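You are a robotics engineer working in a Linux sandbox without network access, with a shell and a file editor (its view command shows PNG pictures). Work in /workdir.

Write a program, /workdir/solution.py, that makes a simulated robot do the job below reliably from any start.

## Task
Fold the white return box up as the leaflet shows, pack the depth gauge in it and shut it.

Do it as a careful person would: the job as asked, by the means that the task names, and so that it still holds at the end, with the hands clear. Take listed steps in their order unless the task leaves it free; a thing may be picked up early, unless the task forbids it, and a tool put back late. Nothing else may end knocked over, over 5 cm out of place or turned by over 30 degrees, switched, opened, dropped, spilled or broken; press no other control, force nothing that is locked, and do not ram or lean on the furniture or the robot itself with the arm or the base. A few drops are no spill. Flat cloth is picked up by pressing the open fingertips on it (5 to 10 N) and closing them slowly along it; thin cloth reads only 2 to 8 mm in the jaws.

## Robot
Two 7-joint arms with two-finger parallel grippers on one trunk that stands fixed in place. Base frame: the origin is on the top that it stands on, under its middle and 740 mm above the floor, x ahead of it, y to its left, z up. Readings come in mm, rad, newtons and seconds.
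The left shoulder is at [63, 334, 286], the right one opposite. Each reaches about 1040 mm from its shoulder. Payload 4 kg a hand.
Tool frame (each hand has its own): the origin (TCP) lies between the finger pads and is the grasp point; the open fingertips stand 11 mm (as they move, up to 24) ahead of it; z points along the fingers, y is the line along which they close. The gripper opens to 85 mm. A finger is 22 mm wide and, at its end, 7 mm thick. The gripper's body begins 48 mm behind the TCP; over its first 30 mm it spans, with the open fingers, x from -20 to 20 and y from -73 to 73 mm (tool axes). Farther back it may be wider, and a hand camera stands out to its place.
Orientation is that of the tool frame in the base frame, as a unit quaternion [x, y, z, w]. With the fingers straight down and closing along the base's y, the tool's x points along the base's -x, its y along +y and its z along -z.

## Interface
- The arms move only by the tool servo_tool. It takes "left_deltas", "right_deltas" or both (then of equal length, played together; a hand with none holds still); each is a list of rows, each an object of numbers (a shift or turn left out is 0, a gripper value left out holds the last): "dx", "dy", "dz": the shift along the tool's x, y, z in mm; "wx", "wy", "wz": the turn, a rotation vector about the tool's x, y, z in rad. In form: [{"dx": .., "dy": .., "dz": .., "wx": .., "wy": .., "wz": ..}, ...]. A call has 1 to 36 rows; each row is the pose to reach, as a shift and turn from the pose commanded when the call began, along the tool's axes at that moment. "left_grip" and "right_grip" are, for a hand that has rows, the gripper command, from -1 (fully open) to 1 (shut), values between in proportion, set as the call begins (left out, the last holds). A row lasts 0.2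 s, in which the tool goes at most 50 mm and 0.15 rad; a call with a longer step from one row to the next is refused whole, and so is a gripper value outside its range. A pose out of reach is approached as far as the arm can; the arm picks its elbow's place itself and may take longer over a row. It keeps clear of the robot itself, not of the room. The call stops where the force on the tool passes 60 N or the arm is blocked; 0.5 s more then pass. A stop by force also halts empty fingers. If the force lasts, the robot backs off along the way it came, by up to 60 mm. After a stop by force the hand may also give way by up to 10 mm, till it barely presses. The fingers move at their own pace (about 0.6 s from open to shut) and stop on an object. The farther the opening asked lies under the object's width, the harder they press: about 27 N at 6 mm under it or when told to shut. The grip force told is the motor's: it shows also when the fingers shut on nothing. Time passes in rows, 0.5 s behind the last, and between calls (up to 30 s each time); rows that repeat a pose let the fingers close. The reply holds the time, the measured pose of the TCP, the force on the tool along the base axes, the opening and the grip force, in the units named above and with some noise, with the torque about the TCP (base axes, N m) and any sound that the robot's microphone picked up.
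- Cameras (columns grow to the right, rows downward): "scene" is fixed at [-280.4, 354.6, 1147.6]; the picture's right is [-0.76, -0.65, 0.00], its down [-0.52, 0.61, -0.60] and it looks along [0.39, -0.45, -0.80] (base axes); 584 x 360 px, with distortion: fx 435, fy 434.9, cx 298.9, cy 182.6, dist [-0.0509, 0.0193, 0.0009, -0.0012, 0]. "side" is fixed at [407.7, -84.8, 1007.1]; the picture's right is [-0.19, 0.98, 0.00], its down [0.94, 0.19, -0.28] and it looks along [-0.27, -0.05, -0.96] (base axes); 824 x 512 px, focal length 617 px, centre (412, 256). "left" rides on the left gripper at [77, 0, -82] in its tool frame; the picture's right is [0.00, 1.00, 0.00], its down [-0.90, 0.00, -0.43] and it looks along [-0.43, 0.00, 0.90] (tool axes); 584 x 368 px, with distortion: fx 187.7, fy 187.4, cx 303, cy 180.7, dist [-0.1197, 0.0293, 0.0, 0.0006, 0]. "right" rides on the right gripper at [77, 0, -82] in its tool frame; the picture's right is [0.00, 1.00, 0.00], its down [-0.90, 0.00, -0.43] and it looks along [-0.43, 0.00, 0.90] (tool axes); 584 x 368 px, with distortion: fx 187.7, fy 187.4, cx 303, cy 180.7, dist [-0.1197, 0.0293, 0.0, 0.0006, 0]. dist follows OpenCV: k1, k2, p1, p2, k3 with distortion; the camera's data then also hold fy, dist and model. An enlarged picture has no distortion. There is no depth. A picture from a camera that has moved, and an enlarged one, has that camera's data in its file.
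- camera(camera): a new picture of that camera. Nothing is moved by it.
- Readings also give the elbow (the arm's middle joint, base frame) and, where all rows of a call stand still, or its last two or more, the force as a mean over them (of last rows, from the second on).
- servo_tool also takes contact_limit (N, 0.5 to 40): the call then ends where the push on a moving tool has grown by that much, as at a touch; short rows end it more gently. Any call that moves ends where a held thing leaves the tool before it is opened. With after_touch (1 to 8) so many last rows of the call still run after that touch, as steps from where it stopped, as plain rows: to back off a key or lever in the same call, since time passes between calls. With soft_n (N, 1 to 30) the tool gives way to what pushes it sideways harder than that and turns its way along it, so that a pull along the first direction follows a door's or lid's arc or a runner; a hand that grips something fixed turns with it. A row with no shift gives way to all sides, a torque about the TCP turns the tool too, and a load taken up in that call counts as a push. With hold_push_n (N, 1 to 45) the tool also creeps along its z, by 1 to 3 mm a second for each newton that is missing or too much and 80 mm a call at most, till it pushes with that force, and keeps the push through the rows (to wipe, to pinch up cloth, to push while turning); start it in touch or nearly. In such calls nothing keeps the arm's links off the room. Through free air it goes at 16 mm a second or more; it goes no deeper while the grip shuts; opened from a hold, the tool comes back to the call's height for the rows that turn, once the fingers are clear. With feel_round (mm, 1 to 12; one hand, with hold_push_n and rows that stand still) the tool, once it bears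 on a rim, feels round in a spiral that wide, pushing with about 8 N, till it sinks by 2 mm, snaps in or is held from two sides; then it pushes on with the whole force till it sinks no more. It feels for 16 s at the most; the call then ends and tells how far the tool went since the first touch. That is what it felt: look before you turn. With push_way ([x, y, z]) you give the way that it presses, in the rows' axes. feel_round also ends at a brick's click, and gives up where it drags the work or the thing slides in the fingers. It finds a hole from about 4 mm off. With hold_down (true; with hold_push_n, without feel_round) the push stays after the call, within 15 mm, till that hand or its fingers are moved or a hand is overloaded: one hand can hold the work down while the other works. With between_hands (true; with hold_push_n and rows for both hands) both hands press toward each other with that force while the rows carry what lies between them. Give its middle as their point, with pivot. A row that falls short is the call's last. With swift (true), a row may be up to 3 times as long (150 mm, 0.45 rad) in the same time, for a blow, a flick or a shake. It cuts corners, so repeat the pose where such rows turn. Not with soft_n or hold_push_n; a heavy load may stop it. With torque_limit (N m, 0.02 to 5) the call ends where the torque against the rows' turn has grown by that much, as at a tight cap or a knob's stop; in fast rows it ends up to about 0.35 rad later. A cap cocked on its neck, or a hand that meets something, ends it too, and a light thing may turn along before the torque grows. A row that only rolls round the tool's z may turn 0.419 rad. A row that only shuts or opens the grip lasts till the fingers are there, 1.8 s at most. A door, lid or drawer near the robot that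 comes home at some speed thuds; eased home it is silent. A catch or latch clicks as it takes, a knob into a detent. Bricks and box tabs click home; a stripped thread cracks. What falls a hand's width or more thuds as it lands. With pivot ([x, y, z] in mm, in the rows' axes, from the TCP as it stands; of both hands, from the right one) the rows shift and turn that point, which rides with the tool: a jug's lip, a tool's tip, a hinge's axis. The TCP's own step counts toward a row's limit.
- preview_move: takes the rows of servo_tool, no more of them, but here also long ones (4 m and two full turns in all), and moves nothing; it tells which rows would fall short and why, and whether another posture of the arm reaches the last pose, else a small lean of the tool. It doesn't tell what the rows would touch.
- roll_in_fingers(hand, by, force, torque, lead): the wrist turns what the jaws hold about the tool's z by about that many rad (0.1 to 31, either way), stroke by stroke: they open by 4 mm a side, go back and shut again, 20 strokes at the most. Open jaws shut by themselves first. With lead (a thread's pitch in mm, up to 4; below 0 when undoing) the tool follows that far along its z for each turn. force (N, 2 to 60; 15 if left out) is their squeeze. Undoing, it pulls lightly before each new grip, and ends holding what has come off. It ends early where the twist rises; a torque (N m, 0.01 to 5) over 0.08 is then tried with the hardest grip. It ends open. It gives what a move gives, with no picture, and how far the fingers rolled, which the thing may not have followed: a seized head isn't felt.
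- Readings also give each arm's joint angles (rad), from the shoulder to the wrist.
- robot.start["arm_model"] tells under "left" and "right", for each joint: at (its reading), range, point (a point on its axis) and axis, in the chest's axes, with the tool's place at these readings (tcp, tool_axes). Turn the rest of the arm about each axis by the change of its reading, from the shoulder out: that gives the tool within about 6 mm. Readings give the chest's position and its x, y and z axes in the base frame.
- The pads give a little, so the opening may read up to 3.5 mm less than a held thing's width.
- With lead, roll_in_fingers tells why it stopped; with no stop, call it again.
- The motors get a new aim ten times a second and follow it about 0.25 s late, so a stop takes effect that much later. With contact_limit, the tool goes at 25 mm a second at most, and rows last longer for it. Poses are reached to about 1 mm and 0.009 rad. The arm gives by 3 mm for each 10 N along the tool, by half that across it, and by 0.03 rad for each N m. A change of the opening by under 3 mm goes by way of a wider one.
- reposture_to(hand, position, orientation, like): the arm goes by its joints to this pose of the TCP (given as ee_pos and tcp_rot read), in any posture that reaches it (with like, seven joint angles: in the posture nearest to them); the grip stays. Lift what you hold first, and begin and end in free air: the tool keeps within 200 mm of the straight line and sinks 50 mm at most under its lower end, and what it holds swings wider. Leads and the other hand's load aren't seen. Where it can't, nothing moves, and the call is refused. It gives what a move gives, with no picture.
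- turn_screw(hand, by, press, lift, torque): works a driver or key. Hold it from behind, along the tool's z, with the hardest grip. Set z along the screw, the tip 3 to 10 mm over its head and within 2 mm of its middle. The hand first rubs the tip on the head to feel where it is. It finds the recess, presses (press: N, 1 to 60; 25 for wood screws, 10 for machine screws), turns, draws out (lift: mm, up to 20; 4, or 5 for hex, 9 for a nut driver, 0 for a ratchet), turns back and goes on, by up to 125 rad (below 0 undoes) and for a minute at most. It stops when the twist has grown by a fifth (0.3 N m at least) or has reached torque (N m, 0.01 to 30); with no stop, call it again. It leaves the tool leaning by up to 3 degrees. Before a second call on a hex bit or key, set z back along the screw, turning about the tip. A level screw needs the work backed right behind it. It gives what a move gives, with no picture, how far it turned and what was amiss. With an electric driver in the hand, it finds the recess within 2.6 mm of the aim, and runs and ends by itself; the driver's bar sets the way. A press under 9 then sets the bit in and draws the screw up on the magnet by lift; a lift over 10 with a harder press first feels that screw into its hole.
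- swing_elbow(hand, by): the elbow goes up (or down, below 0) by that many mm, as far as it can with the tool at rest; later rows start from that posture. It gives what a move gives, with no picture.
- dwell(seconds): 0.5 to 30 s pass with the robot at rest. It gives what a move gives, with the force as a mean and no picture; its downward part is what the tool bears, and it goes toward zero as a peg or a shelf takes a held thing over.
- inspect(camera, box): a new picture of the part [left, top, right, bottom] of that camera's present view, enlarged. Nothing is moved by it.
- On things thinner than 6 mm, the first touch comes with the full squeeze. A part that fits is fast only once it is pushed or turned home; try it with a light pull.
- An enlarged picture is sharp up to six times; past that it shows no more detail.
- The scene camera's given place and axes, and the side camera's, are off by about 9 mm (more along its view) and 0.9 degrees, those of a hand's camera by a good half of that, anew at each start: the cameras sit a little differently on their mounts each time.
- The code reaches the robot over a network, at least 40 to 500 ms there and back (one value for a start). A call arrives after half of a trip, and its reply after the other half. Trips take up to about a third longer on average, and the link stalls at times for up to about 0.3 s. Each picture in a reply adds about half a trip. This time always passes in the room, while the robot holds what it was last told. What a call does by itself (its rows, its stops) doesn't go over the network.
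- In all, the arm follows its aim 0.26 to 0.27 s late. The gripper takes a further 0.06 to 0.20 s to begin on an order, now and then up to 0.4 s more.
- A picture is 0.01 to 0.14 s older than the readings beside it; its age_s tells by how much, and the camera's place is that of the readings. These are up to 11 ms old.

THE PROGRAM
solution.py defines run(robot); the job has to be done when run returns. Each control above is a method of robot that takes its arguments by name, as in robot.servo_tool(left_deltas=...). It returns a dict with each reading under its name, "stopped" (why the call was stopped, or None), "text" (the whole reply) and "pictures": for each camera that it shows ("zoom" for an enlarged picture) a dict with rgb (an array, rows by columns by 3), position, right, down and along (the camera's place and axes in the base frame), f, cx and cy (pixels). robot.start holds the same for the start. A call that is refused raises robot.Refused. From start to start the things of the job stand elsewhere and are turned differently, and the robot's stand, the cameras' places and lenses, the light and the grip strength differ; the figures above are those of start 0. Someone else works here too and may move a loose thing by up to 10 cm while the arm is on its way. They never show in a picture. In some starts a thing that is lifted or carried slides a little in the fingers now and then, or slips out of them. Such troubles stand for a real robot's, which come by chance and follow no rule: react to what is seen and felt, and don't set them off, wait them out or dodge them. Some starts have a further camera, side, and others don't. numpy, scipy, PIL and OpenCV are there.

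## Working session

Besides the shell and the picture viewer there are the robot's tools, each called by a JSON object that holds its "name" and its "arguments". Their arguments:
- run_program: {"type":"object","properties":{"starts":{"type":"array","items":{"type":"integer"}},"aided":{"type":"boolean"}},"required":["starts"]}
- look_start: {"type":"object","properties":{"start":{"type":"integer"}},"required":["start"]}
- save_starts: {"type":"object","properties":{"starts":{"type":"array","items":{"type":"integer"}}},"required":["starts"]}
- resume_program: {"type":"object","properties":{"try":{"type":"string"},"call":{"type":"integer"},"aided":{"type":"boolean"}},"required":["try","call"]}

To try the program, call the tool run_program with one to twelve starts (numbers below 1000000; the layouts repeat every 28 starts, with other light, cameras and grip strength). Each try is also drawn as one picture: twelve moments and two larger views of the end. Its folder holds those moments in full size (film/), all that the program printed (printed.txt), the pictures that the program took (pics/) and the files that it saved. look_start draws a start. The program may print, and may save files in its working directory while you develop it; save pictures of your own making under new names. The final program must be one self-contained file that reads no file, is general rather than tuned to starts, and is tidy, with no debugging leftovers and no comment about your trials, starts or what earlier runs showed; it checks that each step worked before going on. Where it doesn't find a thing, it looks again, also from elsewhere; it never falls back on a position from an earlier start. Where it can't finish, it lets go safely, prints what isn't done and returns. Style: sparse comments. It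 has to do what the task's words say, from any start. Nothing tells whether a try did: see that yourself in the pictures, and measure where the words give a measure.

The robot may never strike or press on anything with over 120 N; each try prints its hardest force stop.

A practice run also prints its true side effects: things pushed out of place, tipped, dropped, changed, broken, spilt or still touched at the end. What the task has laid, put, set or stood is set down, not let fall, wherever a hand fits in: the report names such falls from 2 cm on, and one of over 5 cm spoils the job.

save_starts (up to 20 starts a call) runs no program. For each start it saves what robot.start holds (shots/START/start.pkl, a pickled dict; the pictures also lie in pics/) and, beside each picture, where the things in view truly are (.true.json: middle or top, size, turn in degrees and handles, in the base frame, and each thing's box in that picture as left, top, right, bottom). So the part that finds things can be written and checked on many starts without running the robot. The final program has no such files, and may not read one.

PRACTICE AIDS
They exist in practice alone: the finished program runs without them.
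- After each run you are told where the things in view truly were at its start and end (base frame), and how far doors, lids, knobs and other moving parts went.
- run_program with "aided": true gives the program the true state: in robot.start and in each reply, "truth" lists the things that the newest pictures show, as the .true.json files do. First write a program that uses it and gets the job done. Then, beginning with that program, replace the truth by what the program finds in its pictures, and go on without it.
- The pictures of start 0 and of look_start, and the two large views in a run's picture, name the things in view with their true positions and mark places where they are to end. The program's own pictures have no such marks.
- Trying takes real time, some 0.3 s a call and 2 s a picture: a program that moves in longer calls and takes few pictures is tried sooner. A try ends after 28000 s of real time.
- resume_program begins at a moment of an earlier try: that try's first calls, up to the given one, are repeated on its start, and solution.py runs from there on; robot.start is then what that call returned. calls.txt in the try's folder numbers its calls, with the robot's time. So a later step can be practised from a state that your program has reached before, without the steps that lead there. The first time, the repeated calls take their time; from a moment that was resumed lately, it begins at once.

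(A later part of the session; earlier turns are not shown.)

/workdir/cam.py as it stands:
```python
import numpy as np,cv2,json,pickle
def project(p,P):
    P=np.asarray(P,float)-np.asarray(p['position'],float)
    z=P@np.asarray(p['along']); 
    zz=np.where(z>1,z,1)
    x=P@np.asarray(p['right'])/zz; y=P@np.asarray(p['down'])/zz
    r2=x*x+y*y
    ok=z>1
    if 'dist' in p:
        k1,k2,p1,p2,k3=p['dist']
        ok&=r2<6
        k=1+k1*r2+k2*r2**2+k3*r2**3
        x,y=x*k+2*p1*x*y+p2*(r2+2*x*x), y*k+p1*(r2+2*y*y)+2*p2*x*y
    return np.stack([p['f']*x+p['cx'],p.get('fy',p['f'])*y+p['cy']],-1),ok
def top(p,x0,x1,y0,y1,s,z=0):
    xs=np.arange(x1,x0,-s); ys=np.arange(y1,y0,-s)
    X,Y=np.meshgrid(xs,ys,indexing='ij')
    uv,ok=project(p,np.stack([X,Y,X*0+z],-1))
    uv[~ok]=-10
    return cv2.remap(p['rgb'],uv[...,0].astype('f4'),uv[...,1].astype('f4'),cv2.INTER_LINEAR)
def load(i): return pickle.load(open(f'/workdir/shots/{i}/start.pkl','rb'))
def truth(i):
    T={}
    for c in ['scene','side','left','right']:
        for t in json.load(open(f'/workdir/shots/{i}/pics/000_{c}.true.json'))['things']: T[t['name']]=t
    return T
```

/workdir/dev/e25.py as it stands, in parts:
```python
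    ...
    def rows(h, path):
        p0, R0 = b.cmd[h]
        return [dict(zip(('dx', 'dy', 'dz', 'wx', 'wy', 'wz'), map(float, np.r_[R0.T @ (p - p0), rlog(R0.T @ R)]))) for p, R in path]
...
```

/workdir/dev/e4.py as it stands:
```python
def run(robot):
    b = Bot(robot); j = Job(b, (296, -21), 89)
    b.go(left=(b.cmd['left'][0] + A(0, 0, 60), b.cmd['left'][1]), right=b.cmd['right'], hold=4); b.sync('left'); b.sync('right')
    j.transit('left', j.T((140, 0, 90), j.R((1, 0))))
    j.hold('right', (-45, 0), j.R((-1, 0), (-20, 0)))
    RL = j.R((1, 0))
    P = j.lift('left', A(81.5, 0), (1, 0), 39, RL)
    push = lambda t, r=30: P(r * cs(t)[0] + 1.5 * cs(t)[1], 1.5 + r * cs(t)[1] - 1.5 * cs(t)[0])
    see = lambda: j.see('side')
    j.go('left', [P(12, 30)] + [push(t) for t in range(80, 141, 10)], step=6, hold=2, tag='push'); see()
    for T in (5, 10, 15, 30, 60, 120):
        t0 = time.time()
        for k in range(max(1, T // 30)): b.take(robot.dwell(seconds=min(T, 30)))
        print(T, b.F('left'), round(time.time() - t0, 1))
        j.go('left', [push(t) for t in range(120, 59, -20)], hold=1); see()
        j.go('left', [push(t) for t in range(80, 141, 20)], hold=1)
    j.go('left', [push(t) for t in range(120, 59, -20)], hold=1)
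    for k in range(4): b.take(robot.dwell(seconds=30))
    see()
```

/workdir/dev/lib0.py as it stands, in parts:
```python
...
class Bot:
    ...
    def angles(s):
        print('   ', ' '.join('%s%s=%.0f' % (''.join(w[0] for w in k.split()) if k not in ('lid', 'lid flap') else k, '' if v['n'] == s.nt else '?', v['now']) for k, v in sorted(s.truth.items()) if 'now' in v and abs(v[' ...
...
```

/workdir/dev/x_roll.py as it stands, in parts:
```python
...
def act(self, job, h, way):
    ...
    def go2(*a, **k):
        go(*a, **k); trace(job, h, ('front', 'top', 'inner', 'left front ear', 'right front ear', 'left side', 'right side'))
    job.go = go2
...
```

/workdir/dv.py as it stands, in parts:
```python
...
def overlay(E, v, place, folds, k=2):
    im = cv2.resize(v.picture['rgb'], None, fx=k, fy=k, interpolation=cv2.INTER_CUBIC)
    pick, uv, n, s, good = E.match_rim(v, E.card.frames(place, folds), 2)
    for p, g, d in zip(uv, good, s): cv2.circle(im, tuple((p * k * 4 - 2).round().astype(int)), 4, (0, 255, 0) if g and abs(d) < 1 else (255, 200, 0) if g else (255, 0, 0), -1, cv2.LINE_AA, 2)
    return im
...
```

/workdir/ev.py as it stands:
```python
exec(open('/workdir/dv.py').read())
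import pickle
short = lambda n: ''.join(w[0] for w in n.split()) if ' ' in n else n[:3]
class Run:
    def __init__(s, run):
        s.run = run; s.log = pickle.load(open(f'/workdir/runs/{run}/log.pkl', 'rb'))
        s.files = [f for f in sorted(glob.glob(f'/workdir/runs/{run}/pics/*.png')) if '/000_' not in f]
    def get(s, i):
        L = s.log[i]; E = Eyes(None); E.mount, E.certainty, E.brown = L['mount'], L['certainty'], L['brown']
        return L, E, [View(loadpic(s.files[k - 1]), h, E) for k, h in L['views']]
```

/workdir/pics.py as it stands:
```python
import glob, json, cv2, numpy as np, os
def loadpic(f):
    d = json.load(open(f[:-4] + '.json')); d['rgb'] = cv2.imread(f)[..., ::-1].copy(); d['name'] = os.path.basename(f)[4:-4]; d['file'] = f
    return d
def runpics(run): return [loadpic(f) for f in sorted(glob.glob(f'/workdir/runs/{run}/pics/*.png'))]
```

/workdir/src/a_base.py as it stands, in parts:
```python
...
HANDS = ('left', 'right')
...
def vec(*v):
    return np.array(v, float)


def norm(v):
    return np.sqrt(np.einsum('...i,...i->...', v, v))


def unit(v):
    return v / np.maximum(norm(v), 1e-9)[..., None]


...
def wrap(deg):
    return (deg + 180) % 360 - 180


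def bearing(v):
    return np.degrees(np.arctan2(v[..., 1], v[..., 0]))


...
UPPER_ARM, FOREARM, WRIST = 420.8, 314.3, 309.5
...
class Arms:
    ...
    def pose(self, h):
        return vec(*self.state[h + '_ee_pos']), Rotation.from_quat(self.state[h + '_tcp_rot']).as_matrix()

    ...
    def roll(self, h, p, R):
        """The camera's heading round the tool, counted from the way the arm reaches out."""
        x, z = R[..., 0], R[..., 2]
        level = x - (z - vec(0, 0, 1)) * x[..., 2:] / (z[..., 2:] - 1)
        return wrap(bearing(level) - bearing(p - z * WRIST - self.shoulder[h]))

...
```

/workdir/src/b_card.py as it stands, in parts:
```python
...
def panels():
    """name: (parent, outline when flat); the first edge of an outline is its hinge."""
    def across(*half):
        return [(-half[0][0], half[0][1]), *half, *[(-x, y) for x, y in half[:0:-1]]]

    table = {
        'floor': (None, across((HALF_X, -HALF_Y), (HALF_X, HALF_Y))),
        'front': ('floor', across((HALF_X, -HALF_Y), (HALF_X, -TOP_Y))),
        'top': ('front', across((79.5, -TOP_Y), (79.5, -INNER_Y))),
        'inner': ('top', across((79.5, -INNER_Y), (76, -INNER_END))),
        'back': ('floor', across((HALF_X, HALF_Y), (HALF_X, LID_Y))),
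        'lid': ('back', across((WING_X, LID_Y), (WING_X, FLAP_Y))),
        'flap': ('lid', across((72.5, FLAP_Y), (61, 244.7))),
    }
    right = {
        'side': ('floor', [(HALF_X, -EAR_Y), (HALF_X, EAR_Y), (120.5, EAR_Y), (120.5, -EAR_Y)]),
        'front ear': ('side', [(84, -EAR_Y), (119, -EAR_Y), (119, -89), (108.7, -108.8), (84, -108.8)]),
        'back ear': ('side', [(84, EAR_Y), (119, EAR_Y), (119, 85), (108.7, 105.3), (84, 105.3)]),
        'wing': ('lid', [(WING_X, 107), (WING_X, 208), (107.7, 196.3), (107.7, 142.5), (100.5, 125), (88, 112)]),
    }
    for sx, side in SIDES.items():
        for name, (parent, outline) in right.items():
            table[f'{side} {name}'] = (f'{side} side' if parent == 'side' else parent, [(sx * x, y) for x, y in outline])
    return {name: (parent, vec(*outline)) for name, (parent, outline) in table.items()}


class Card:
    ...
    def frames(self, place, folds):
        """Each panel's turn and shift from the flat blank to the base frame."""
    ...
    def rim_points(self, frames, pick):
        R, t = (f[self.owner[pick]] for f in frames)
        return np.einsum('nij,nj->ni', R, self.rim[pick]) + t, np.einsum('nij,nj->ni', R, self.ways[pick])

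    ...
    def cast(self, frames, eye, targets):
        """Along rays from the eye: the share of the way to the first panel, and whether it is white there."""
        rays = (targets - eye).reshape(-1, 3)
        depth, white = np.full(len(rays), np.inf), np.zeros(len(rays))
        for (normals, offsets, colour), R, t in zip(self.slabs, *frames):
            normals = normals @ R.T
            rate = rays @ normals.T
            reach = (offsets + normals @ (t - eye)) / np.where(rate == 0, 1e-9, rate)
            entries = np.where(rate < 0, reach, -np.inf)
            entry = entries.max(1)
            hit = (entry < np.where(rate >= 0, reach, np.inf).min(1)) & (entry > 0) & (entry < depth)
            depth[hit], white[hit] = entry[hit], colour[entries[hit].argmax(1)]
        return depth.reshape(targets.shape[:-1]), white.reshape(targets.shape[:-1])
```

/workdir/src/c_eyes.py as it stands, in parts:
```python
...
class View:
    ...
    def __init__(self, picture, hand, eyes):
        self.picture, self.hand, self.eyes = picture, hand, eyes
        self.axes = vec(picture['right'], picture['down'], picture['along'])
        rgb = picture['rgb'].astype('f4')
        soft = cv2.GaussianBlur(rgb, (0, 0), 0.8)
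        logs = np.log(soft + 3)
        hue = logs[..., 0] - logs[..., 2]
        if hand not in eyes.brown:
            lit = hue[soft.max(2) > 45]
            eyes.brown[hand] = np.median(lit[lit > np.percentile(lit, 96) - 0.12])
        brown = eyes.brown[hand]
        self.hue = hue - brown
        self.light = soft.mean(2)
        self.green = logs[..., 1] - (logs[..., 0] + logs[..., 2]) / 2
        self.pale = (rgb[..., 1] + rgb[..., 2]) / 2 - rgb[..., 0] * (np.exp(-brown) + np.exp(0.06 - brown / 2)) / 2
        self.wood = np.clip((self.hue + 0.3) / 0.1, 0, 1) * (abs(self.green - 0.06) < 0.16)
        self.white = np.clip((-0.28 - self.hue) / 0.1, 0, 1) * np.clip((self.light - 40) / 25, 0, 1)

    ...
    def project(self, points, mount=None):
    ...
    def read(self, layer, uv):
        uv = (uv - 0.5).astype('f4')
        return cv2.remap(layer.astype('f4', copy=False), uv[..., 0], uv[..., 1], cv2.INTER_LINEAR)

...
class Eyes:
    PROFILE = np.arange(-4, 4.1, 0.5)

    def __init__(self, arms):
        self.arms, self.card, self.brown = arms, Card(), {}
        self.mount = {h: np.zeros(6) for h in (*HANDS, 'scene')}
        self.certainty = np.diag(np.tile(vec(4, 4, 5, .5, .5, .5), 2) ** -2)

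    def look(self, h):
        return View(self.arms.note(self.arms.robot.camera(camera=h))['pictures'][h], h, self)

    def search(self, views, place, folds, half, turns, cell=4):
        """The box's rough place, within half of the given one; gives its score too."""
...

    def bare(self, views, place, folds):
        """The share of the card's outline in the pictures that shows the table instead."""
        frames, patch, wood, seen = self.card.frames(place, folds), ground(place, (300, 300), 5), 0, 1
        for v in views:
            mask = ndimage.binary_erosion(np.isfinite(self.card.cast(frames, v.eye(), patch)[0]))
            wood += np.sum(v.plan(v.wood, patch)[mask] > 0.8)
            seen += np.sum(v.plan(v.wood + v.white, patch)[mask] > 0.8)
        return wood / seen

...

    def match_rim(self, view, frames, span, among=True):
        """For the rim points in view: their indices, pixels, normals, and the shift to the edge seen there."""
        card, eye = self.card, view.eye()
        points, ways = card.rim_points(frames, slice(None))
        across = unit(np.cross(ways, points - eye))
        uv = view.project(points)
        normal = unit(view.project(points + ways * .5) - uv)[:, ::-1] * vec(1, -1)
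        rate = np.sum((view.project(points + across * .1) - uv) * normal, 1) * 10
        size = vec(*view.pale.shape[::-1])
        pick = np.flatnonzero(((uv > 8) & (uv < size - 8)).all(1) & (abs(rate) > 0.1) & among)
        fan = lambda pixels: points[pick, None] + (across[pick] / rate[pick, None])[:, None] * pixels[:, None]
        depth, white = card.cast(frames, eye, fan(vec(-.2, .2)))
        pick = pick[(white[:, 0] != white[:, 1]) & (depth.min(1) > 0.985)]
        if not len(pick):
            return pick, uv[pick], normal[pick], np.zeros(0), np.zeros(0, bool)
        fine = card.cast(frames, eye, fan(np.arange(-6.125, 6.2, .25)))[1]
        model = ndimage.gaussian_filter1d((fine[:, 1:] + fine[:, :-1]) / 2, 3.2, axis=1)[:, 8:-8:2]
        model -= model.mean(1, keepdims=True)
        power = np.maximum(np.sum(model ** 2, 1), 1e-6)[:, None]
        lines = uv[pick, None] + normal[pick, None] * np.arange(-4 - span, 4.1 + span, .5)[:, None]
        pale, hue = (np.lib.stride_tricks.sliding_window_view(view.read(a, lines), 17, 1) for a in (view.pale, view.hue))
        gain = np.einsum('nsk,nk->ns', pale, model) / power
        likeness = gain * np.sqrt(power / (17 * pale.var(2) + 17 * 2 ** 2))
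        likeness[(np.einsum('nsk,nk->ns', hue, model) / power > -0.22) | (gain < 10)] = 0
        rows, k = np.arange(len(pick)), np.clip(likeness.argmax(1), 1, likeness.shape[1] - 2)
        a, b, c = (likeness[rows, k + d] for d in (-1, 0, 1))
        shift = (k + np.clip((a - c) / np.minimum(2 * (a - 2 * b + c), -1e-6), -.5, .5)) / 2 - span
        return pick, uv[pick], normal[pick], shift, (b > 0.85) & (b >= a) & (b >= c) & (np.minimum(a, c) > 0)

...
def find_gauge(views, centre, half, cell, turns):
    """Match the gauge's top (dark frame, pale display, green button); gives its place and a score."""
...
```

View /workdir/start0/pics/000_scene.png

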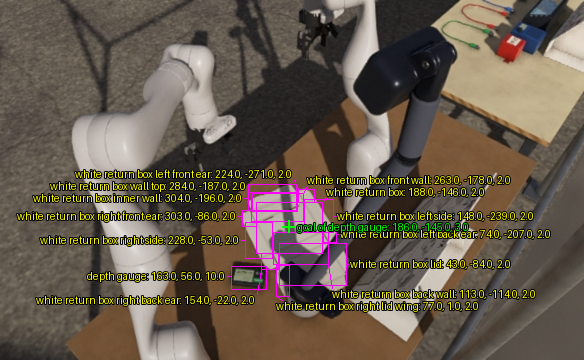

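```bash
cd /workdir; cat e4.py; cat dv.py; ls runs/*/moves.pkl; python3 -c "
import pickle,glob
for f in glob.glob('runs/*/moves.pkl'): print(f,len(pickle.load(open(f,'rb'))))
m=pickle.load(open('runs/059_start20/moves.pkl','rb')); print(m[5])
"; head -c 1500 runs/051_start24/calls.txt; python3 -c "
import cam; s=cam.load(0); print(s['arm_model'])"
```

```text
exec(open('/workdir/ev.py').read())
for run in sys.argv[1:]:
    M = pickle.load(open(f'runs/{run}/moves.pkl', 'rb'))
    class R: start = cam.load(int(run.split('start')[1]) % 28)
    A = Arms(R); last = {}
    for i, m in enumerate(M):
        if 'left_elbow' not in m: continue
        A.state = m
        for h in HANDS:
            c, r = A.balls(h, *A.pose(h)); e = vec(*m[h + '_elbow'])
            if h not in last or norm(e - last[h]) > 50:
                last[h] = e; print(i, h, A.pose(h)[0].round(), 'elbow', e.round(), 'model-real', (c[12] - e).round(), np.round(m[h + '_joint angles'], 2))
import sys, time; sys.path.insert(0,'/workdir')
from pics import *; import cam
for f in sorted(glob.glob('/workdir/src/[a-f]_*.py')): exec(compile(open(f).read(), f, 'exec'))
np.set_printoptions(precision=2, suppress=True, linewidth=200)
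def overlay(E, v, place, folds, k=2):
    im = cv2.resize(v.picture['rgb'], None, fx=k, fy=k, interpolation=cv2.INTER_CUBIC)
    pick, uv, n, s, good = E.match_rim(v, E.card.frames(place, folds), 2)
    for p, g, d in zip(uv, good, s): cv2.circle(im, tuple((p * k * 4 - 2).round().astype(int)), 4, (0, 255, 0) if g and abs(d) < 1 else (255, 200, 0) if g else (255, 0, 0), -1, cv2.LINE_AA, 2)
    return im
def views_of(run, E, skip0=True): return [View(p, p['name'], E) for p in runpics(run) if p['name'] in HANDS and not (skip0 and '/000_' in p['file'])]
runs/055_start20/moves.pkl
runs/056_start20/moves.pkl
runs/057_start20/moves.pkl
runs/058_start20/moves.pkl
runs/059_start20/moves.pkl
runs/059_start20/moves.pkl 37
runs/056_start20/moves.pkl 156
runs/055_start20/moves.pkl 55
runs/058_start20/moves.pkl 41
runs/057_start20/moves.pkl 44
{'stopped': None, 'time': 485.4, 'left_ee_pos': [465.2, 190.9, 216.6], 'left_tcp_rot': [0.577, 0.774, -0.208, -0.156], 'left_contact_force': [-0.2, 0.0, -0.5], 'left_moment': [-0.02, 0.0, -0.01], 'left_opening': 85.3, 'left_finger_force': 0.1, 'left_joint angles': [0.408, 0.728, 0.456, 1.278, -0.433, 1.719, -1.787], 'left_elbow': [320.8, 221.8, 598.5], 'right_ee_pos': [348.3, 156.2, 64.0], 'right_tcp_rot': [-0.143, 0.959, 0.035, 0.24], 'right_contact_force': [0.4, -0.2, -0.8], 'right_moment': [0.01, -0.01, 0.04], 'right_opening': 0.4, 'right_finger_force': 22.2, 'right_joint angles': [0.918, 0.827, -0.515, 1.761, 1.306, 0.792, 1.15], 'right_elbow': [251.9, -89.7, 573.5], "right joints allow a turn about the tool's z of": [5.934, -1.92], 'chest position': [-0.0, -0.2, 285.9], 'chest axes': [[1.0, 0.0, 0.0], [0.0, 1.0, 0.0], [0.0, 0.0, 1.0]], 'by': ['do', 'attempt', 'press', 'lower']}
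1 0.9 s servo_tool
2 2.3 s servo_tool
3 9.2 s reposture_to
4 17.9 s reposture_to
5 20.6 s servo_tool
6 20.6 s camera
7 20.9 s camera
8 25.2 s servo_tool
9 25.3 s camera
10 25.4 s camera
11 25.6 s camera
12 49.4 s servo_tool
13 50.6 s servo_tool
14 50.7 s camera
15 52.8 s servo_tool
16 52.9 s camera
17 56.5 s servo_tool
18 58.5 s servo_tool
19 59.6 s servo_tool
20 63.2 s servo_tool
21 66.8 s servo_tool
22 67.8 s servo_tool
23 69.2 s servo_tool
24 70.8 s servo_tool
25 73.2 s servo_tool
26 73.3 s camera
27 73.5 s camera
28 80.6 s servo_tool
29 87.8 s servo_tool
30 87.9 s camera
31 88.0 s camera
32 92.3 s servo_tool
33 94.2 s servo_tool
34 96.0 s servo_tool
35 97.2 s servo_tool
36 101.2 s servo_tool
37 102.4 s servo_tool
38 104.8 s servo_tool
39 104.9 s camera
40 105.0 s camera
41 112.1 s servo_tool
42 112.2 s camera
43 112.3 s camera
44 116.4 s servo_tool
45 118.2 s servo_tool
46 120.0 s servo_tool
47 121.2 s servo_tool
48 125.2 s servo_tool
49 126.4 s servo_tool
50 128.8 s servo_tool
51 128.9 s camera
52 129.0 s camera
53 138.7 s servo_tool
54 138.8 s camera
55 146.3 s servo_tool
56 146.4 s camera
57 153.8 s servo_tool
58 153.9 s camera
59 158.5 s servo_tool
60 162.8 s servo_tool
61 162.8 s camera
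62 170.3 s servo_tool
63 170.3 s camera
64 177.8 s servo_tool
65 177.8 s camera
66 181.9 s camera
67 182.2 s camera
68 193.6 s servo_tool
69 201.2 s servo_tool
70 205.4 s servo_tool
71 205.5 s camera
72 205.7 s camera
73 209.8 s servo_tool
74 211.6 s servo_tool
75 213.4 s servo_tool
7{'left': {'at': [0.70075, 0.50126, -0.31119, 1.34914, 0.15272, 1.31441, 2.12703], 'range': [[-3.05433, 3.05433], [-2.19911, 2.19911], [-3.05433, 3.05433], [0.03491, 2.53073], [-3.05433, 3.05433], [-2.04204, 2.04204], [-3.05433, 3.05433]], 'point': [[60.0, 330.0, -128.3], [63.5, 334.1, 0.0], [144.8, 273.8, 184.5], [216.9, 205.1, 370.0], [318.1, 30.3, 318.1], [372.0, -56.8, 291.3], [371.9, -56.9, 123.8]], 'axis': [[0.0, 0.0, -1.0], [0.6448, 0.7644, 0.0], [0.3673, -0.3098, 0.877], [0.8191, 0.5544, -0.1472], [0.5106, -0.8216, -0.2534], [0.8493, 0.5279, 0.0], [0.0001, -0.0002, -1.0]], 'slides': [False, False, False, False, False, False, False], 'tcp': [371.9, -57.0, -18.2], 'tool_axes': [[-1.0, 0.0001, -0.0001], [0.0001, 1.0, -0.0002], [0.0001, -0.0002, -1.0]]}, 'right': {'at': [-0.16982, 0.33842, 0.54768, 1.49697, -0.17785, 1.35595, -2.41152], 'range': [[-3.05433, 3.05433], [-2.19911, 2.19911], [-3.05433, 3.05433], [0.03491, 2.53073], [-3.05433, 3.05433], [-2.04204, 2.04204], [-3.05433, 3.05433]], 'point': [[60.0, -330.0, -128.3], [59.1, -335.3, 0.0], [126.8, -353.4, 198.5], [199.7, -360.3, 395.8], [355.4, -491.3, 350.3], [432.7, -560.2, 327.8], [432.8, -560.1, 160.3]], 'axis': [[0.0, 0.0, 1.0], [0.169, 0.9856, 0.0], [-0.3272, 0.0561, -0.9433], [0.6284, 0.7585, -0.1729], [-0.728, 0.6517, 0.213], [0.667, 0.7451, 0.0], [-0.0001, 0.0001, 1.0]], 'slides': [False, False, False, False, False, False, False], 'tcp': [432.8, -560.1, 18.3], 'tool_axes': [[-1.0, 0.0001, -0.0001], [0.0001, 1.0, -0.0001], [0.0001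, -0.0001, -1.0]]}}
```

```bash
cd /workdir; cat > e5.py <<'E'
exec(open('/workdir/ev.py').read())
def swivel(A, h, m):
    A.state = m; p, R = A.pose(h); S = A.shoulder[h]; w = p - R[:, 2] * WRIST; u = unit(w - S)
    up = unit(vec(0, 0, 1) - u * u[2]); e = vec(*m[h + '_elbow']) - S
    return np.degrees(np.arctan2(e @ np.cross(up, u), e @ up)), norm(w - S), bearing(w - S), A.roll(h, p, R), R[:, 2] @ unit(vec(*u[:2], 0)), R[:, 2] @ np.cross(vec(0, 0, 1), unit(vec(*u[:2], 0)))
if __name__ == '__main__':
  for run in sys.argv[1:]:
    M = pickle.load(open(f'runs/{run}/moves.pkl', 'rb'))
    class R: start = cam.load(int(run.split('start')[1]) % 28)
    A = Arms(R); last = {}
    for i, m in enumerate(M):
        if 'left_elbow' not in m: continue
        for h in HANDS:
            s = swivel(A, h, m)
            if h not in last or abs(s[0] - last[h]) > 3:
                last[h] = s[0]; print(i, h[0], 'sw %.0f span %.0f out %.0f roll %.0f lean %.2f %.2f' % s, np.round(m[h + '_joint angles'], 1), m['by'][-2:])
E
python3 e5.py 055_start20 056_start20 059_start20; python3 - <<'E'
exec(open('/workdir/e5.py').read().split("if __name__")[0])
for n in range(0,28,3):
    class R: start = cam.load(n)
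    A = Arms(R)
    print(n, [('sw %.0f span %.0f out %.0f roll %.0f' % swivel(A, h, R.start)[:4]) for h in HANDS])
E
```

```text
2 l sw -16 span 595 out -10 roll 116 lean -0.45 -0.22 [ 0.4  0.7  0.5  1.3 -0.4  1.7 -1.8] ['attempt', 'travel']
2 r sw -30 span 560 out 65 roll 132 lean 0.18 -0.19 [ 0.7  0.7 -0.8  1.4  0.8  1.2  1.8] ['attempt', 'travel']
11 l sw -19 span 567 out -10 roll 117 lean -0.45 -0.23 [ 0.4  0.9  0.4  1.4 -0.5  1.4 -1.7] ['lower', 'go2']
35 l sw -16 span 485 out -19 roll 127 lean -0.00 -0.00 [ 0.8  0.4  0.7  1.7 -0.3  1.1 -1.9] ['act', 'rise']
39 r sw -12 span 496 out 75 roll -0 lean 0.00 -0.00 [ 1.   0.4 -0.5  1.7  0.2  1.1 -0.2] ['look', 'travel']
40 l sw 1 span 496 out -25 roll -80 lean -0.00 0.00 [ 0.4  0.2  0.   1.7 -0.   1.3  1.4] ['look', 'travel']
47 r sw -7 span 569 out 45 roll -0 lean -0.00 0.00 [ 0.6  0.3 -0.3  1.4  0.1  1.5 -0.1] ['look', 'travel']
51 l sw -3 span 420 out 15 roll 0 lean 0.00 0.00 [ 0.2  0.1  0.5  2.  -0.   1.1  0.1] ['look', 'travel']
52 r sw -29 span 687 out 56 roll 100 lean 0.00 -0.00 [ 0.8  0.8 -0.6  0.7  0.4  1.7  1.6] ['look', 'travel']
2 l sw -17 span 595 out -10 roll 116 lean -0.45 -0.23 [ 0.4  0.7  0.5  1.3 -0.4  1.7 -1.8] ['attempt', 'travel']
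2 r sw -30 span 560 out 65 roll 133 lean 0.18 -0.19 [ 0.7  0.7 -0.8  1.4  0.8  1.2  1.8] ['attempt', 'travel']
35 r sw -27 span 516 out 65 roll 132 lean 0.17 -0.19 [ 0.8  0.9 -0.6  1.6  1.   0.8  1.6] ['press', 'lower']
57 r sw -31 span 565 out 65 roll 132 lean 0.18 -0.20 [ 0.7  0.7 -0.8  1.4  0.8  1.2  1.8] ['let_go', 'rise']
71 l sw -21 span 565 out -9 roll 117 lean -0.45 -0.22 [ 0.4  1.   0.5  1.4 -0.5  1.4 -1.7] ['lower', 'go2']
85 r sw -27 span 517 out 65 roll 133 lean 0.18 -0.19 [ 0.8  0.9 -0.6  1.6  1.   0.8  1.6] ['act', 'go2']
87 l sw -17 span 481 out -19 roll 126 lean -0.00 -0.00 [ 0.9  0.4  0.7  1.8 -0.3  1.1 -1.9] ['let_go', 'rise']
88 r sw -31 span 568 out 65 roll 133 lean 0.18 -0.19 [ 0.7  0.7 -0.8  1.4  0.7  1.2  1.9] ['let_go', 'rise']
91 l sw -20 span 600 out -9 roll 116 lean -0.45 -0.22 [ 0.4  0.8  0.5  1.3 -0.5  1.7 -1.8] ['attempt', 'travel']
95 r sw -27 span 520 out 65 roll 133 lean 0.18 -0.19 [ 0.8  0.9 -0.6  1.6  1.   0.8  1.6] ['press', 'lower']
135 l sw -17 span 567 out -9 roll 116 lean -0.52 -0.25 [ 0.4  1.   0.4  1.4 -0.5  1.5 -1.7] ['act', 'go2']
2 l sw -17 span 596 out -10 roll 116 lean -0.45 -0.22 [ 0.4  0.7  0.5  1.3 -0.4  1.7 -1.8] ['attempt', 'travel']
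2 r sw -23 span 510 out 71 roll 126 lean 0.28 -0.38 [ 0.8  0.6 -0.7  1.6  1.   1.   1.5] ['attempt', 'travel']
0 ['sw 11 span 576 out -51 roll -129', 'sw 12 span 547 out -32 roll -148']
3 ['sw 70 span 482 out -6 roll -174', 'sw -16 span 529 out 31 roll 149']
6 ['sw -4 span 713 out -41 roll -139', 'sw 8 span 552 out -28 roll -152']
9 ['sw 9 span 671 out -35 roll -145', 'sw 7 span 495 out -21 roll -159']
12 ['sw 17 span 700 out -35 roll -145', 'sw 5 span 493 out -29 roll -151']
15 ['sw 16 span 711 out -41 roll -139', 'sw 15 span 571 out -29 roll -151']
18 ['sw 15 span 563 out -30 roll -150', 'sw 26 span 510 out -4 roll -176']
21 ['sw 17 span 628 out -28 roll -152', 'sw 27 span 501 out -10 roll -170']
24 ['sw 8 span 695 out -36 roll -144', 'sw 9 span 534 out -33 roll -147']
27 ['sw 37 span 516 out -7 roll -173', 'sw -31 span 558 out 15 roll 165']
```

```bash
cd /workdir; cat > e6.py <<'E'
exec(open('/workdir/ev.py').read())
r = Run('051_start20'); print(len(r.log))
for run in ('051_start2','051_start20','051_start24'):
    r = Run(run)
    print(run, [(i, '/'.join(short(n) for g in L['hinges'] for n in g), 'n' * L['near'] + 'w' * L['wide'] + ('' if L['ok'] else '!')) for i, L in enumerate(r.log) if L['hinges'] or not L['ok']], len(r.log))
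L, E, V = r.get(20); place, folds = L['before']
for name, f in dict(search=lambda: E.search(V, place, folds, 130, range(-42, 43, 3)), bare=lambda: E.bare(V, place, folds), match=lambda: [E.match_rim(v, E.card.frames(place, folds), 3) for v in V],
   refine=lambda: E.refine(V, place, folds, {n: 5 for n, a in folds.items() if a > 5}), gauge=lambda: find_gauge(V, place, 180, 3, range(0, 360, 10))).items():
    t = time.time(); f(); print(name, time.time() - t)
E
OMP_NUM_THREADS=1 python3 e6.py
```

```text
65
051_start2 [(8, 'ls', '!'), (10, '', 'n!'), (11, 'rs', ''), (13, '', 'n!'), (14, 'rfe/rbe', ''), (20, '', 'n!'), (21, 'lfe/lbe', ''), (24, 'top/inn', ''), (26, '', 'n!'), (27, 'fro', ''), (29, '', 'n!'), (30, 'fro/top/inn', ''), (33, 'lw', ''), (35, '', 'n!'), (36, 'rw', ''), (41, 'fla', ''), (43, '', 'n!'), (44, 'bac', ''), (46, '', 'n!'), (47, 'bac/lid', ''), (50, '', 'n!'), (51, 'bac/lid', ''), (53, '', 'n!'), (54, 'bac/lid', '!'), (55, '', '!'), (56, '', 'n!'), (57, 'bac/lid', '!')] 58
051_start20 [(5, 'ls', ''), (8, 'rs', ''), (11, 'rfe/rbe', ''), (14, 'lfe/lbe', ''), (17, 'top/inn', ''), (20, 'fro', ''), (23, 'fro/top/inn', ''), (26, 'fro/top/inn', ''), (29, 'fro/top/inn', ''), (32, 'fro/top/inn', ''), (35, 'fro/top/inn', ''), (38, 'lw', ''), (43, 'rw', ''), (46, 'fla', ''), (49, 'bac', ''), (52, 'bac/lid', ''), (55, '', 'n!'), (56, 'bac/lid', '!'), (57, 'bac/lid', ''), (59, '', 'n!'), (60, 'bac/lid', ''), (62, '', 'n!'), (63, 'bac/lid', '!'), (64, 'bac/lid', '!')] 65
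051_start24 [(8, 'ls', ''), (11, 'ls', ''), (14, 'rs', ''), (17, 'rfe/rbe', ''), (19, '', 'n!'), (20, 'lfe/lbe', ''), (23, 'top/inn', ''), (26, 'fro', ''), (29, 'fro/top/inn', ''), (32, 'fro/top/inn', ''), (35, 'lw', ''), (38, 'rw', ''), (43, 'fla', ''), (45, '', 'n!'), (46, 'bac', ''), (49, 'bac/lid', ''), (50, '', '!')] 52
search 0.5417652130126953
bare 0.1874713897705078
match 0.20698261260986328
refine 0.9775099754333496
gauge 0.19932222366333008
```

```bash
cd /workdir; cp -r src src_bak0; python3 - <<'E'
s = open('src/b_card.py').read()
a = s.index("        rays = (targets - eye).reshape(-1, 3)")
s = s[:a] + '''        rays = np.ascontiguousarray((targets - eye).reshape(-1, 3).T, 'f4')
        depth, white = np.full(rays.shape[1], np.inf), np.zeros(rays.shape[1])
        for (normals, offsets, colour), R, t in zip(self.slabs, *frames):
            normals = normals @ R.T
            rate = normals.astype('f4') @ rays
            reach = (offsets + normals @ (t - eye)).astype('f4')[:, None] / np.where(rate == 0, 1e-9, rate)
            entries = np.where(rate < 0, reach, -np.inf)
            entry = entries.max(0)
            hit = (entry < np.where(rate >= 0, reach, np.inf).min(0)) & (entry > 0) & (entry < depth)
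            depth[hit], white[hit] = entry[hit], colour[entries[:, hit].argmax(0)]
        return depth.reshape(targets.shape[:-1]), white.reshape(targets.shape[:-1])
'''
open('src/b_card.py', 'w').write(s)
E
OMP_NUM_THREADS=1 python3 e6.py | tail -5
```

```text
search 0.33245420455932617
bare 0.05844831466674805
match 0.06620621681213379
refine 0.4379551410675049
gauge 0.1722583770751953
```

```bash
cd /workdir; python3 - <<'E'
s = open('src/c_eyes.py').read()
s = s.replace('''        self.white = np.clip((-0.28''', '''        self.bare = self.wood * (self.hue > -0.12) * (self.light > 45)
        self.white = np.clip((-0.28''')
a, b = s.index("    def bare(self, views"), s.index("    def match_rim(")
s = s[:a] + '''    def colours(self, views, place, folds):
        """How many pixels within the card's outline show the table, and how many show white."""
        points = self.card.rim_points(self.card.frames(place, folds), slice(None))[0]
        counts = vec(0, 1)
        for v in views:
            uv, mask = v.project(points), np.zeros(v.hue.shape, 'u1')
            for i in range(len(self.card.names)):
                corners = uv[(self.card.owner == i) & (uv[:, 0] > -1e3)]
                if len(corners) > 4:
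                    cv2.fillPoly(mask, [corners[::2].astype('i4')], 1)
            mask = cv2.erode(mask, np.ones((3, 3))) > 0
            counts += v.bare[mask].sum(), v.white[mask].sum()
        return counts

    def bare(self, views, place, folds):
        table, white = self.colours(views, place, folds)
        return table / (table + white)

    def support(self, views, place, folds, hinges=('floor',)):
        """How well the pictures bear out the panels that hang on these hinges."""
        frames = self.card.frames(place, folds)
        among = np.isin(self.card.owner, sum(map(self.card.hanging_on, hinges), []))
        edges = [self.match_rim(v, frames, 3, among)[3:] for v in views]
        return (sum(2 * np.sum(good * (1 - abs(shift) / 5)) - 0.5 * len(good) for shift, good in edges)
                + self.colours(views, place, folds) @ vec(-1, 0.3) / 40)

    def measure(self, views, place, folds, usual):
        """The folds, with those hinges found anew whose usual angles are given."""
        def best(options, hinges):
            return max(options, key=lambda f: self.support(views, place, f, hinges) - sum(abs(f[n] - usual[n]) for n in hinges) / 15)

        folds = best([{**folds, **{n: t * a + (1 - t) * folds.get(n, 0) for n, a in usual.items()}} for t in np.arange(0, 1.25, 0.1)], usual)
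        for name in usual:
            folds = best([{**folds, name: a} for a in np.r_[folds[name], -5:usual[name] + 26:5]], [name])
        return folds

''' + s[b:]
s = s.replace("    PROFILE = np.arange(-4, 4.1, 0.5)\n\n", "")
open('src/c_eyes.py', 'w').write(s)
E
cat > e7.py <<'E'
exec(open('/workdir/ev.py').read())
US = {'top': 82, 'inner': 4}
for run in sys.argv[1:]:
    r = Run(run); print(run)
    for i, L in enumerate(r.log):
        if not L['hinges']: continue
        L, E, V = r.get(i); tp, tf = L['truth']; place, before = L['before']
        usual = {n: u / len(g) for g, u in L['hinges'].items() for n in g}
        if 'top' in usual: usual.update({'top': 82, 'inner': 97} if 'front' in usual else {'top': 80, 'inner': 4})
        t = time.time()
        places = [place] + [E.search(V, place, f, 130, range(-42, 43, 3))[0] for f in ({**before, **usual}, before)]
        opts = []
        for p in places:
            for f in ({**before, **usual}, before):
                opts.append((E.colours(V, p, f) @ vec(-1, .3) / 40 + (10 if p is place else 0), len(opts), p, f))
        _, k, p, f = max(opts)
        p = E.refine(V, p, f).place
        e0 = wrap(p - tp)
        folds = E.measure(V, p, before, usual)
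        fit = E.refine(V, p, folds, {n: 5 for n, a in folds.items() if a > 5})
        print(i, k, e0.round(1), wrap(fit.place - tp).round(1), 'n', fit.count, 'sh %.2f bare %.3f' % (fit.share, E.bare(V, fit.place, fit.folds)), {short(n): (round(fit.folds[n]), round(tf.get(n, -99))) for n in usual}, '%.1f' % (time.time() - t))
E
(OMP_NUM_THREADS=1 python3 e7.py 051_start2 > /tmp/a.txt &  OMP_NUM_THREADS=1 python3 e7.py 051_start20 051_start24 > /tmp/b.txt; wait); cat /tmp/a.txt /tmp/b.txt | tr -d "'"
```

```text
051_start2
8 0 [ 0.5  0.2 -0.3] [ 0.5  0.3 -0.3] n 293 sh 0.53 bare 0.003 {ls: (77, 80)} 3.4
11 0 [ 0.4 -0.3  0.5] [ 0.4 -0.3  0.5] n 299 sh 0.53 bare 0.002 {rs: (78, 78)} 3.3
14 0 [1.  0.6 0.4] [1.1 0.7 0.4] n 341 sh 0.62 bare 0.005 {rfe: (78, 79), rbe: (83, 82)} 3.6
21 0 [-0.1 -0.5 -0.4] [ 0.3 -0.3 -0.2] n 285 sh 0.57 bare 0.003 {lfe: (82, 82), lbe: (83, 83)} 3.1
24 0 [-0.2  0.4 -0.1] [-0.1  0.5 -0.1] n 174 sh 0.33 bare 0.000 {top: (74, 74), inn: (5, 6)} 3.4
27 1 [-0.1 -0.2 -0.2] [-0.3 -0.3 -0.2] n 168 sh 0.36 bare 0.001 {fro: (44, 45)} 2.9
30 0 [0.7 0.2 0.6] [ 0.5 -0.7  0.4] n 262 sh 0.72 bare 0.007 {fro: (91, 89), top: (41, 82), inn: (97, 97)} 4.4
33 0 [-0.1  1.   0.3] [0.1 0.8 0.2] n 353 sh 0.64 bare 0.001 {lw: (59, 61)} 2.4
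36 0 [ 0.7  0.  -0.2] [ 0.7  0.1 -0.2] n 337 sh 0.61 bare 0.002 {rw: (65, 60)} 2.4
41 0 [0.1 0.1 0.2] [0.  0.7 0.3] n 225 sh 0.56 bare 0.008 {fla: (73, 68)} 2.7
44 0 [0.1 2.5 0.3] [0.1 0.6 0.2] n 303 sh 0.57 bare 0.003 {bac: (24, 24)} 3.1
47 0 [-0.   0.4 -0.8] [ 0.1 -0.1 -0. ] n 106 sh 0.34 bare 0.005 {bac: (48, 46), lid: (12, 14)} 3.6
51 2 [2.5 0.4 0.1] [ 0.8  0.3 -0.3] n 141 sh 0.49 bare 0.031 {bac: (86, 84), lid: (51, 52)} 4.8
54 1 [0.7 1.1 0.7] [ 0.2 -0.1  0.5] n 172 sh 0.67 bare 0.015 {bac: (84, 85), lid: (81, 78)} 4.2
57 5 [0.3 0.5 0.4] [-0.2  0.3  0.1] n 149 sh 0.56 bare 0.016 {bac: (85, 85), lid: (84, 82)} 2.9
051_start20
5 0 [-0.2  1.1 -0.2] [-0.2  1.  -0.2] n 326 sh 0.65 bare 0.002 {ls: (62, 79)} 3.6
8 0 [0.4 1.2 0.4] [0.4 1.3 0.4] n 280 sh 0.55 bare 0.002 {rs: (62, 78)} 3.4
11 0 [-0.2  1.7  0.4] [-0.2  1.7  0.4] n 340 sh 0.64 bare 0.000 {rfe: (81, 82), rbe: (82, 82)} 3.7
14 0 [-0.1 -0.4  0.2] [-0.4  0.3  0.4] n 346 sh 0.67 bare 0.000 {lfe: (82, 81), lbe: (79, 81)} 3.2
17 0 [-0.7  0.2  0.3] [-1.1 -0.2  0.2] n 210 sh 0.40 bare 0.000 {top: (74, 73), inn: (4, 4)} 3.5
20 0 [3.4 2.6 0.1] [0.1 1.5 0.1] n 244 sh 0.49 bare 0.000 {fro: (45, 45)} 2.8
23 0 [ 0.8 -1.7 -0.3] [0.3 0.9 0.5] n 331 sh 0.65 bare 0.001 {fro: (53, 51), top: (74, 71), inn: (49, 40)} 4.9
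26 1 [0.3 0.2 0.1] [-0.5  0.8  0.3] n 246 sh 0.50 bare 0.002 {fro: (55, 52), top: (31, 50), inn: (46, 52)} 4.2
29 5 [1.7 2.4 1.1] [1.9 2.5 0.8] n 228 sh 0.38 bare 0.002 {fro: (43, 24), top: (46, 50), inn: (50, 59)} 5.0
32 0 [ 3.8 -0.7 -0.6] [0.9 1.2 0.3] n 278 sh 0.62 bare 0.002 {fro: (57, 53), top: (72, 60), inn: (85, 55)} 4.9
35 0 [-0.3  2.7  1.1] [0.7 1.3 0.5] n 248 sh 0.63 bare 0.002 {fro: (91, 89), top: (37, 81), inn: (47, 98)} 5.0
38 0 [-2.5  1.   0.7] [-2.   1.1  0.7] n 398 sh 0.68 bare 0.000 {lw: (66, 65)} 3.1
43 0 [ 0.1  1.3 -0.5] [ 0.3  1.4 -0.2] n 331 sh 0.58 bare 0.001 {rw: (64, 62)} 2.2
46 2 [ -3.7 -12.5  -2.7] [ 0.7 -1.2  0.6] n 138 sh 0.39 bare 0.006 {fla: (44, 66)} 1.9
49 0 [0.7 1.2 0.4] [0.7 1.1 0.4] n 282 sh 0.60 bare 0.004 {bac: (22, 23)} 2.6
52 0 [-0.1  1.1  0.5] [0.1 0.9 0.3] n 182 sh 0.52 bare 0.003 {bac: (43, 41), lid: (15, 16)} 3.1
56 2 [ 0.1 -0.1 -0.4] [ 0.8  0.7 -0.2] n 56 sh 0.26 bare 0.011 {bac: (88, 88), lid: (53, 54)} 4.0
57 1 [-0.9  0.7 -0.1] [-0.9  1.  -0. ] n 91 sh 0.44 bare 0.000 {bac: (88, 88), lid: (55, 54)} 3.8
60 5 [1.1 1.7 1.1] [0.1 1.1 0.5] n 121 sh 0.52 bare 0.000 {bac: (86, 85), lid: (77, 77)} 4.1
63 5 [0.2 0.4 0.4] [-0.2  1.2  0.4] n 142 sh 0.55 bare 0.000 {bac: (85, 84), lid: (78, 77)} 3.9
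64 1 [0.2 0.5 0.4] [0.1 1.3 0.4] n 144 sh 0.51 bare 0.000 {bac: (86, 84), lid: (76, 77)} 4.1
051_start24
8 0 [ 0.2 -0.7 -0.5] [ 0.2 -0.6 -0.5] n 222 sh 0.45 bare 0.004 {ls: (62, 76)} 3.0
11 0 [ 0.5 -0.8 -0.5] [ 0.5 -0.8 -0.5] n 239 sh 0.45 bare 0.000 {ls: (82, 83)} 3.3
14 0 [ 0.3  0.3 -0.5] [ 0.5  0.2 -0.5] n 254 sh 0.48 bare 0.003 {rs: (60, 77)} 3.3
17 0 [ 0.5  0.8 -0.5] [ 0.4  0.7 -0.5] n 298 sh 0.56 bare 0.001 {rfe: (0, 81), rbe: (84, 82)} 3.4
20 0 [-0.6 -1.  -0.4] [-0.6 -0.9 -0.4] n 279 sh 0.55 bare 0.001 {lfe: (82, 81), lbe: (80, 81)} 3.3
23 0 [-0.2  0.4  0.4] [-0.2  0.1  0.4] n 160 sh 0.35 bare 0.001 {top: (58, 72), inn: (4, 7)} 3.2
26 0 [ 1.7 -4.6 -0. ] [ 0.6 -0.4  0.3] n 185 sh 0.41 bare 0.001 {fro: (44, 45)} 2.5
29 1 [ 0.3 -0.5 -0.1] [ 0.1 -0.6 -0.2] n 278 sh 0.61 bare 0.003 {fro: (52, 51), top: (69, 72), inn: (95, 15)} 4.1
32 0 [2.1 1.1 0.5] [ 0.1 -0.4 -0.3] n 280 sh 0.72 bare 0.004 {fro: (91, 89), top: (94, 83), inn: (96, 96)} 3.5
35 0 [ 0.3  0.5 -0.1] [ 0.3  0.4 -0.2] n 340 sh 0.61 bare 0.000 {lw: (55, 59)} 2.5
38 0 [-0.6 -0.3  0.3] [-0.4 -0.4  0.2] n 331 sh 0.59 bare 0.001 {rw: (54, 58)} 2.6
43 0 [ 0.3 -0.2 -0.3] [-0.1 -0.  -0.5] n 224 sh 0.53 bare 0.005 {fla: (70, 68)} 2.3
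46 1 [-0.6  0.1 -0.1] [ 0.1  0.1 -0.2] n 233 sh 0.57 bare 0.012 {bac: (17, 17)} 2.6
49 0 [ 1.1  2.1 -0.7] [ 0.3 -0.4 -0.5] n 133 sh 0.42 bare 0.002 {bac: (46, 46), lid: (14, 14)} 2.8
```

```bash
cd /workdir; python3 - <<'E'
s = open('src/c_eyes.py').read()
a = s.index("    def match_rim(")
s = s[:a] + '''    def locate(self, views, place, folds, usual, half, turns):
        """The best fit near the place; the hinges in usual may have been bent since, most likely to those angles."""
        def fitted(p, f):
            return self.refine(views, p, f, {name: 5 for name, angle in f.items() if abs(angle) > 5})

        fits = []
        for guess in [{**folds, **usual}] + [folds] * bool(usual):
            fits.append(fitted(place, guess))
            found = self.search(views, place, guess, half, turns)[0] if half else place
            if norm(wrap(found - place)) > 5:
                fits.append(fitted(found, guess))
        worth = lambda fit: self.support(views, fit.place, fit.folds)
        best = max(fits, key=worth)
        return max(best, fitted(best.place, self.measure(views, best.place, folds, usual)), key=worth) if usual else best

''' + s[a:]
open('src/c_eyes.py', 'w').write(s)
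E
cat > e7.py <<'E'
exec(open('/workdir/ev.py').read())
for run in sys.argv[1:]:
    r = Run(run); print(run)
    for i, L in enumerate(r.log):
        L, E, V = r.get(i); tp, tf = L['truth']; place, before = L['before']
        usual = {n: u / len(g) for g, u in L['hinges'].items() for n in g}
        if 'top' in usual: usual.update({'top': 82, 'inner': 97} if 'front' in usual else {'top': 80, 'inner': 4})
        for n in list(usual):
            if 'side' in n: usual.update({n: 80, n.replace('side', 'front ear'): -15, n.replace('side', 'back ear'): -15})
        t = time.time()
        fit = E.locate(V, place, before, usual, 0 if L['near'] else 130, range(-42, 43, 3)); e = wrap(fit.place - tp)
        bad = {short(n): (round(fit.folds.get(n, 0)), round(a)) for n, a in tf.items() if abs(fit.folds.get(n, 0) - a) > 7}; bare = E.bare(V, fit.place, fit.folds)
        if bad or abs(e).max() > 1.8 or fit.share < .3 or bare > .02 or fit.count < 80: print(i, 'near' * L['near'], 'U' * bool(usual), e.round(1), 'n', fit.count, 'sh %.2f bare %.3f' % (fit.share, bare), bad, '%.1f' % (time.time() - t))
E
(OMP_NUM_THREADS=1 python3 e7.py 051_start2 > /tmp/a.txt &  OMP_NUM_THREADS=1 python3 e7.py 051_start20 051_start24 > /tmp/b.txt; wait); cat /tmp/a.txt /tmp/b.txt | tr -d "'"
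```

```text
051_start2
20 near  [-0.4  0.  -0.5] n 214 sh 0.37 bare 0.023 {} 0.6
23 near  [ 0.3  0.1 -0.2] n 121 sh 0.28 bare 0.000 {} 0.5
26 near  [ 0.3  0.3 -0. ] n 120 sh 0.24 bare 0.000 {} 0.6
30  U [ 0.8 -0.5  0.5] n 295 sh 0.74 bare 0.007 {lfe: (82, 90), rfe: (81, 90)} 4.8
46 near  [0.5 0.6 0.2] n 127 sh 0.27 bare 0.003 {} 0.3
50 near  [0.3 0.2 0.1] n 144 sh 0.33 bare 0.075 {} 0.5
51  U [ 0.8  0.3 -0.3] n 139 sh 0.48 bare 0.032 {rw: (61, 82), lw: (61, 82)} 5.0
52   [ 0.5 -0.2 -0.2] n 173 sh 0.58 bare 0.038 {} 0.7
53 near  [ 0.4  0.9 -0. ] n 52 sh 0.23 bare 0.221 {lid: (51, 85), fla: (68, 47)} 0.4
55   [-0.   0.9  0.5] n 156 sh 0.68 bare 0.038 {} 0.7
56 near  [-0.2  0.2  0.1] n 129 sh 0.54 bare 0.085 {fla: (53, 41)} 0.4
051_start20
12   [-0.7  1.2  0.4] n 339 sh 0.63 bare 0.005 {rs: (69, 76)} 0.5
19 near  [-0.7  0.3  0.3] n 156 sh 0.30 bare 0.000 {} 0.5
21   [-0.6  2.3  0.4] n 335 sh 0.62 bare 0.002 {} 0.7
23  U [0.4 1.1 0.6] n 337 sh 0.62 bare 0.001 {top: (78, 71), inn: (27, 40)} 4.8
26  U [0.6 1.2 0.4] n 264 sh 0.51 bare 0.001 {top: (60, 50), inn: (40, 52)} 4.8
29  U [1.9 2.5 0.8] n 230 sh 0.38 bare 0.002 {rfe: (85, 77), lid: (0, 12), fro: (43, 24), inn: (50, 59), lfe: (86, 77)} 6.1
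30   [-1.1  2.4  0.8] n 287 sh 0.56 bare 0.004 {} 1.0
31 near  [-0.8  2.   0.7] n 181 sh 0.38 bare 0.000 {} 0.6
32  U [0.2 1.1 0.4] n 288 sh 0.63 bare 0.002 {lid: (20, 12), inn: (64, 55)} 4.5
33   [0.1 1.2 0.3] n 332 sh 0.68 bare 0.002 {lid: (20, 12)} 0.8
35  U [0.7 1.2 0.5] n 296 sh 0.75 bare 0.002 {rfe: (80, 90), lid: (20, 13)} 4.0
37 near  [3.6 2.3 0.6] n 121 sh 0.29 bare 0.030 {lid: (0, 12)} 0.3
38  U [-2.   1.1  0.7] n 398 sh 0.68 bare 0.000 {} 3.1
42 near  [-10.9  -8.5  -5.1] n 51 sh 0.11 bare 0.020 {} 0.5
44   [ 0.7  1.9 -0. ] n 200 sh 0.56 bare 0.004 {} 1.4
45 near  [ 0.2 -2.6 -0.2] n 147 sh 0.44 bare 0.000 {lid: (0, 12)} 0.4
46  U [1.1 2.4 0.2] n 215 sh 0.49 bare 0.005 {lid: (23, 14)} 4.1
55 near  [0.6 0.3 0.4] n 128 sh 0.30 bare 0.002 {} 0.4
56  U [ 0.8  0.8 -0.2] n 56 sh 0.26 bare 0.011 {lw: (64, 84), rw: (64, 84)} 4.5
59 near  [-0.3  0.6  0.6] n 57 sh 0.22 bare 0.087 {fla: (64, 44), lid: (54, 86)} 0.4
62 near  [-0.4  0.8  0.3] n 63 sh 0.27 bare 0.027 {fla: (48, 40), lid: (75, 88)} 0.4
051_start24
8  U [ 0.3 -0.5 -0.5] n 253 sh 0.46 bare 0.000 {lbe: (7, -5)} 2.8
14  U [ 0.5  0.2 -0.5] n 260 sh 0.48 bare 0.003 {rs: (60, 77)} 2.6
17  U [ 0.4  0.7 -0.5] n 300 sh 0.56 bare 0.001 {rfe: (0, 81)} 3.8
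22 near  [ 0.2 -0.  -0.3] n 111 sh 0.26 bare 0.000 {} 0.4
23  U [-0.2  0.1  0.4] n 160 sh 0.35 bare 0.001 {top: (58, 72)} 3.4
25 near  [-0.3 -0.4  0.4] n 118 sh 0.24 bare 0.000 {} 0.4
29  U [ 0.1 -0.6 -0.2] n 278 sh 0.61 bare 0.003 {inn: (95, 15)} 4.9
48 near  [-0.2  0.4 -0.4] n 125 sh 0.27 bare 0.000 {} 0.5
50   [ 10.1 -16.9  89.8] n 96 sh 0.18 bare 0.316 {ls: (107, 88)} 1.5
51   [ 9.7  6.4 -0.6] n 127 sh 0.36 bare 0.004 {fro: (68, 89), bac: (45, 24), lid: (21, 38), lw: (66, 59)} 1.4
```

```bash
cd /workdir; cat > e8.py <<'E'
exec(open('/workdir/ev.py').read())
r = Run(sys.argv[1]); rows = []
for i in sys.argv[2:]:
    L, E, V = r.get(int(i)); tp, tf = L['truth']
    if tp is None: tp, tf = L['place'], L['folds']
    rows.append(np.hstack([overlay(E, v, tp, {**L['folds'], **tf}, 1) for v in V]))
cv2.imwrite('/tmp/o.png', np.vstack(rows)[..., ::-1])
E
python3 e8.py 051_start24 14 17 23
```

```text
(no output)
```

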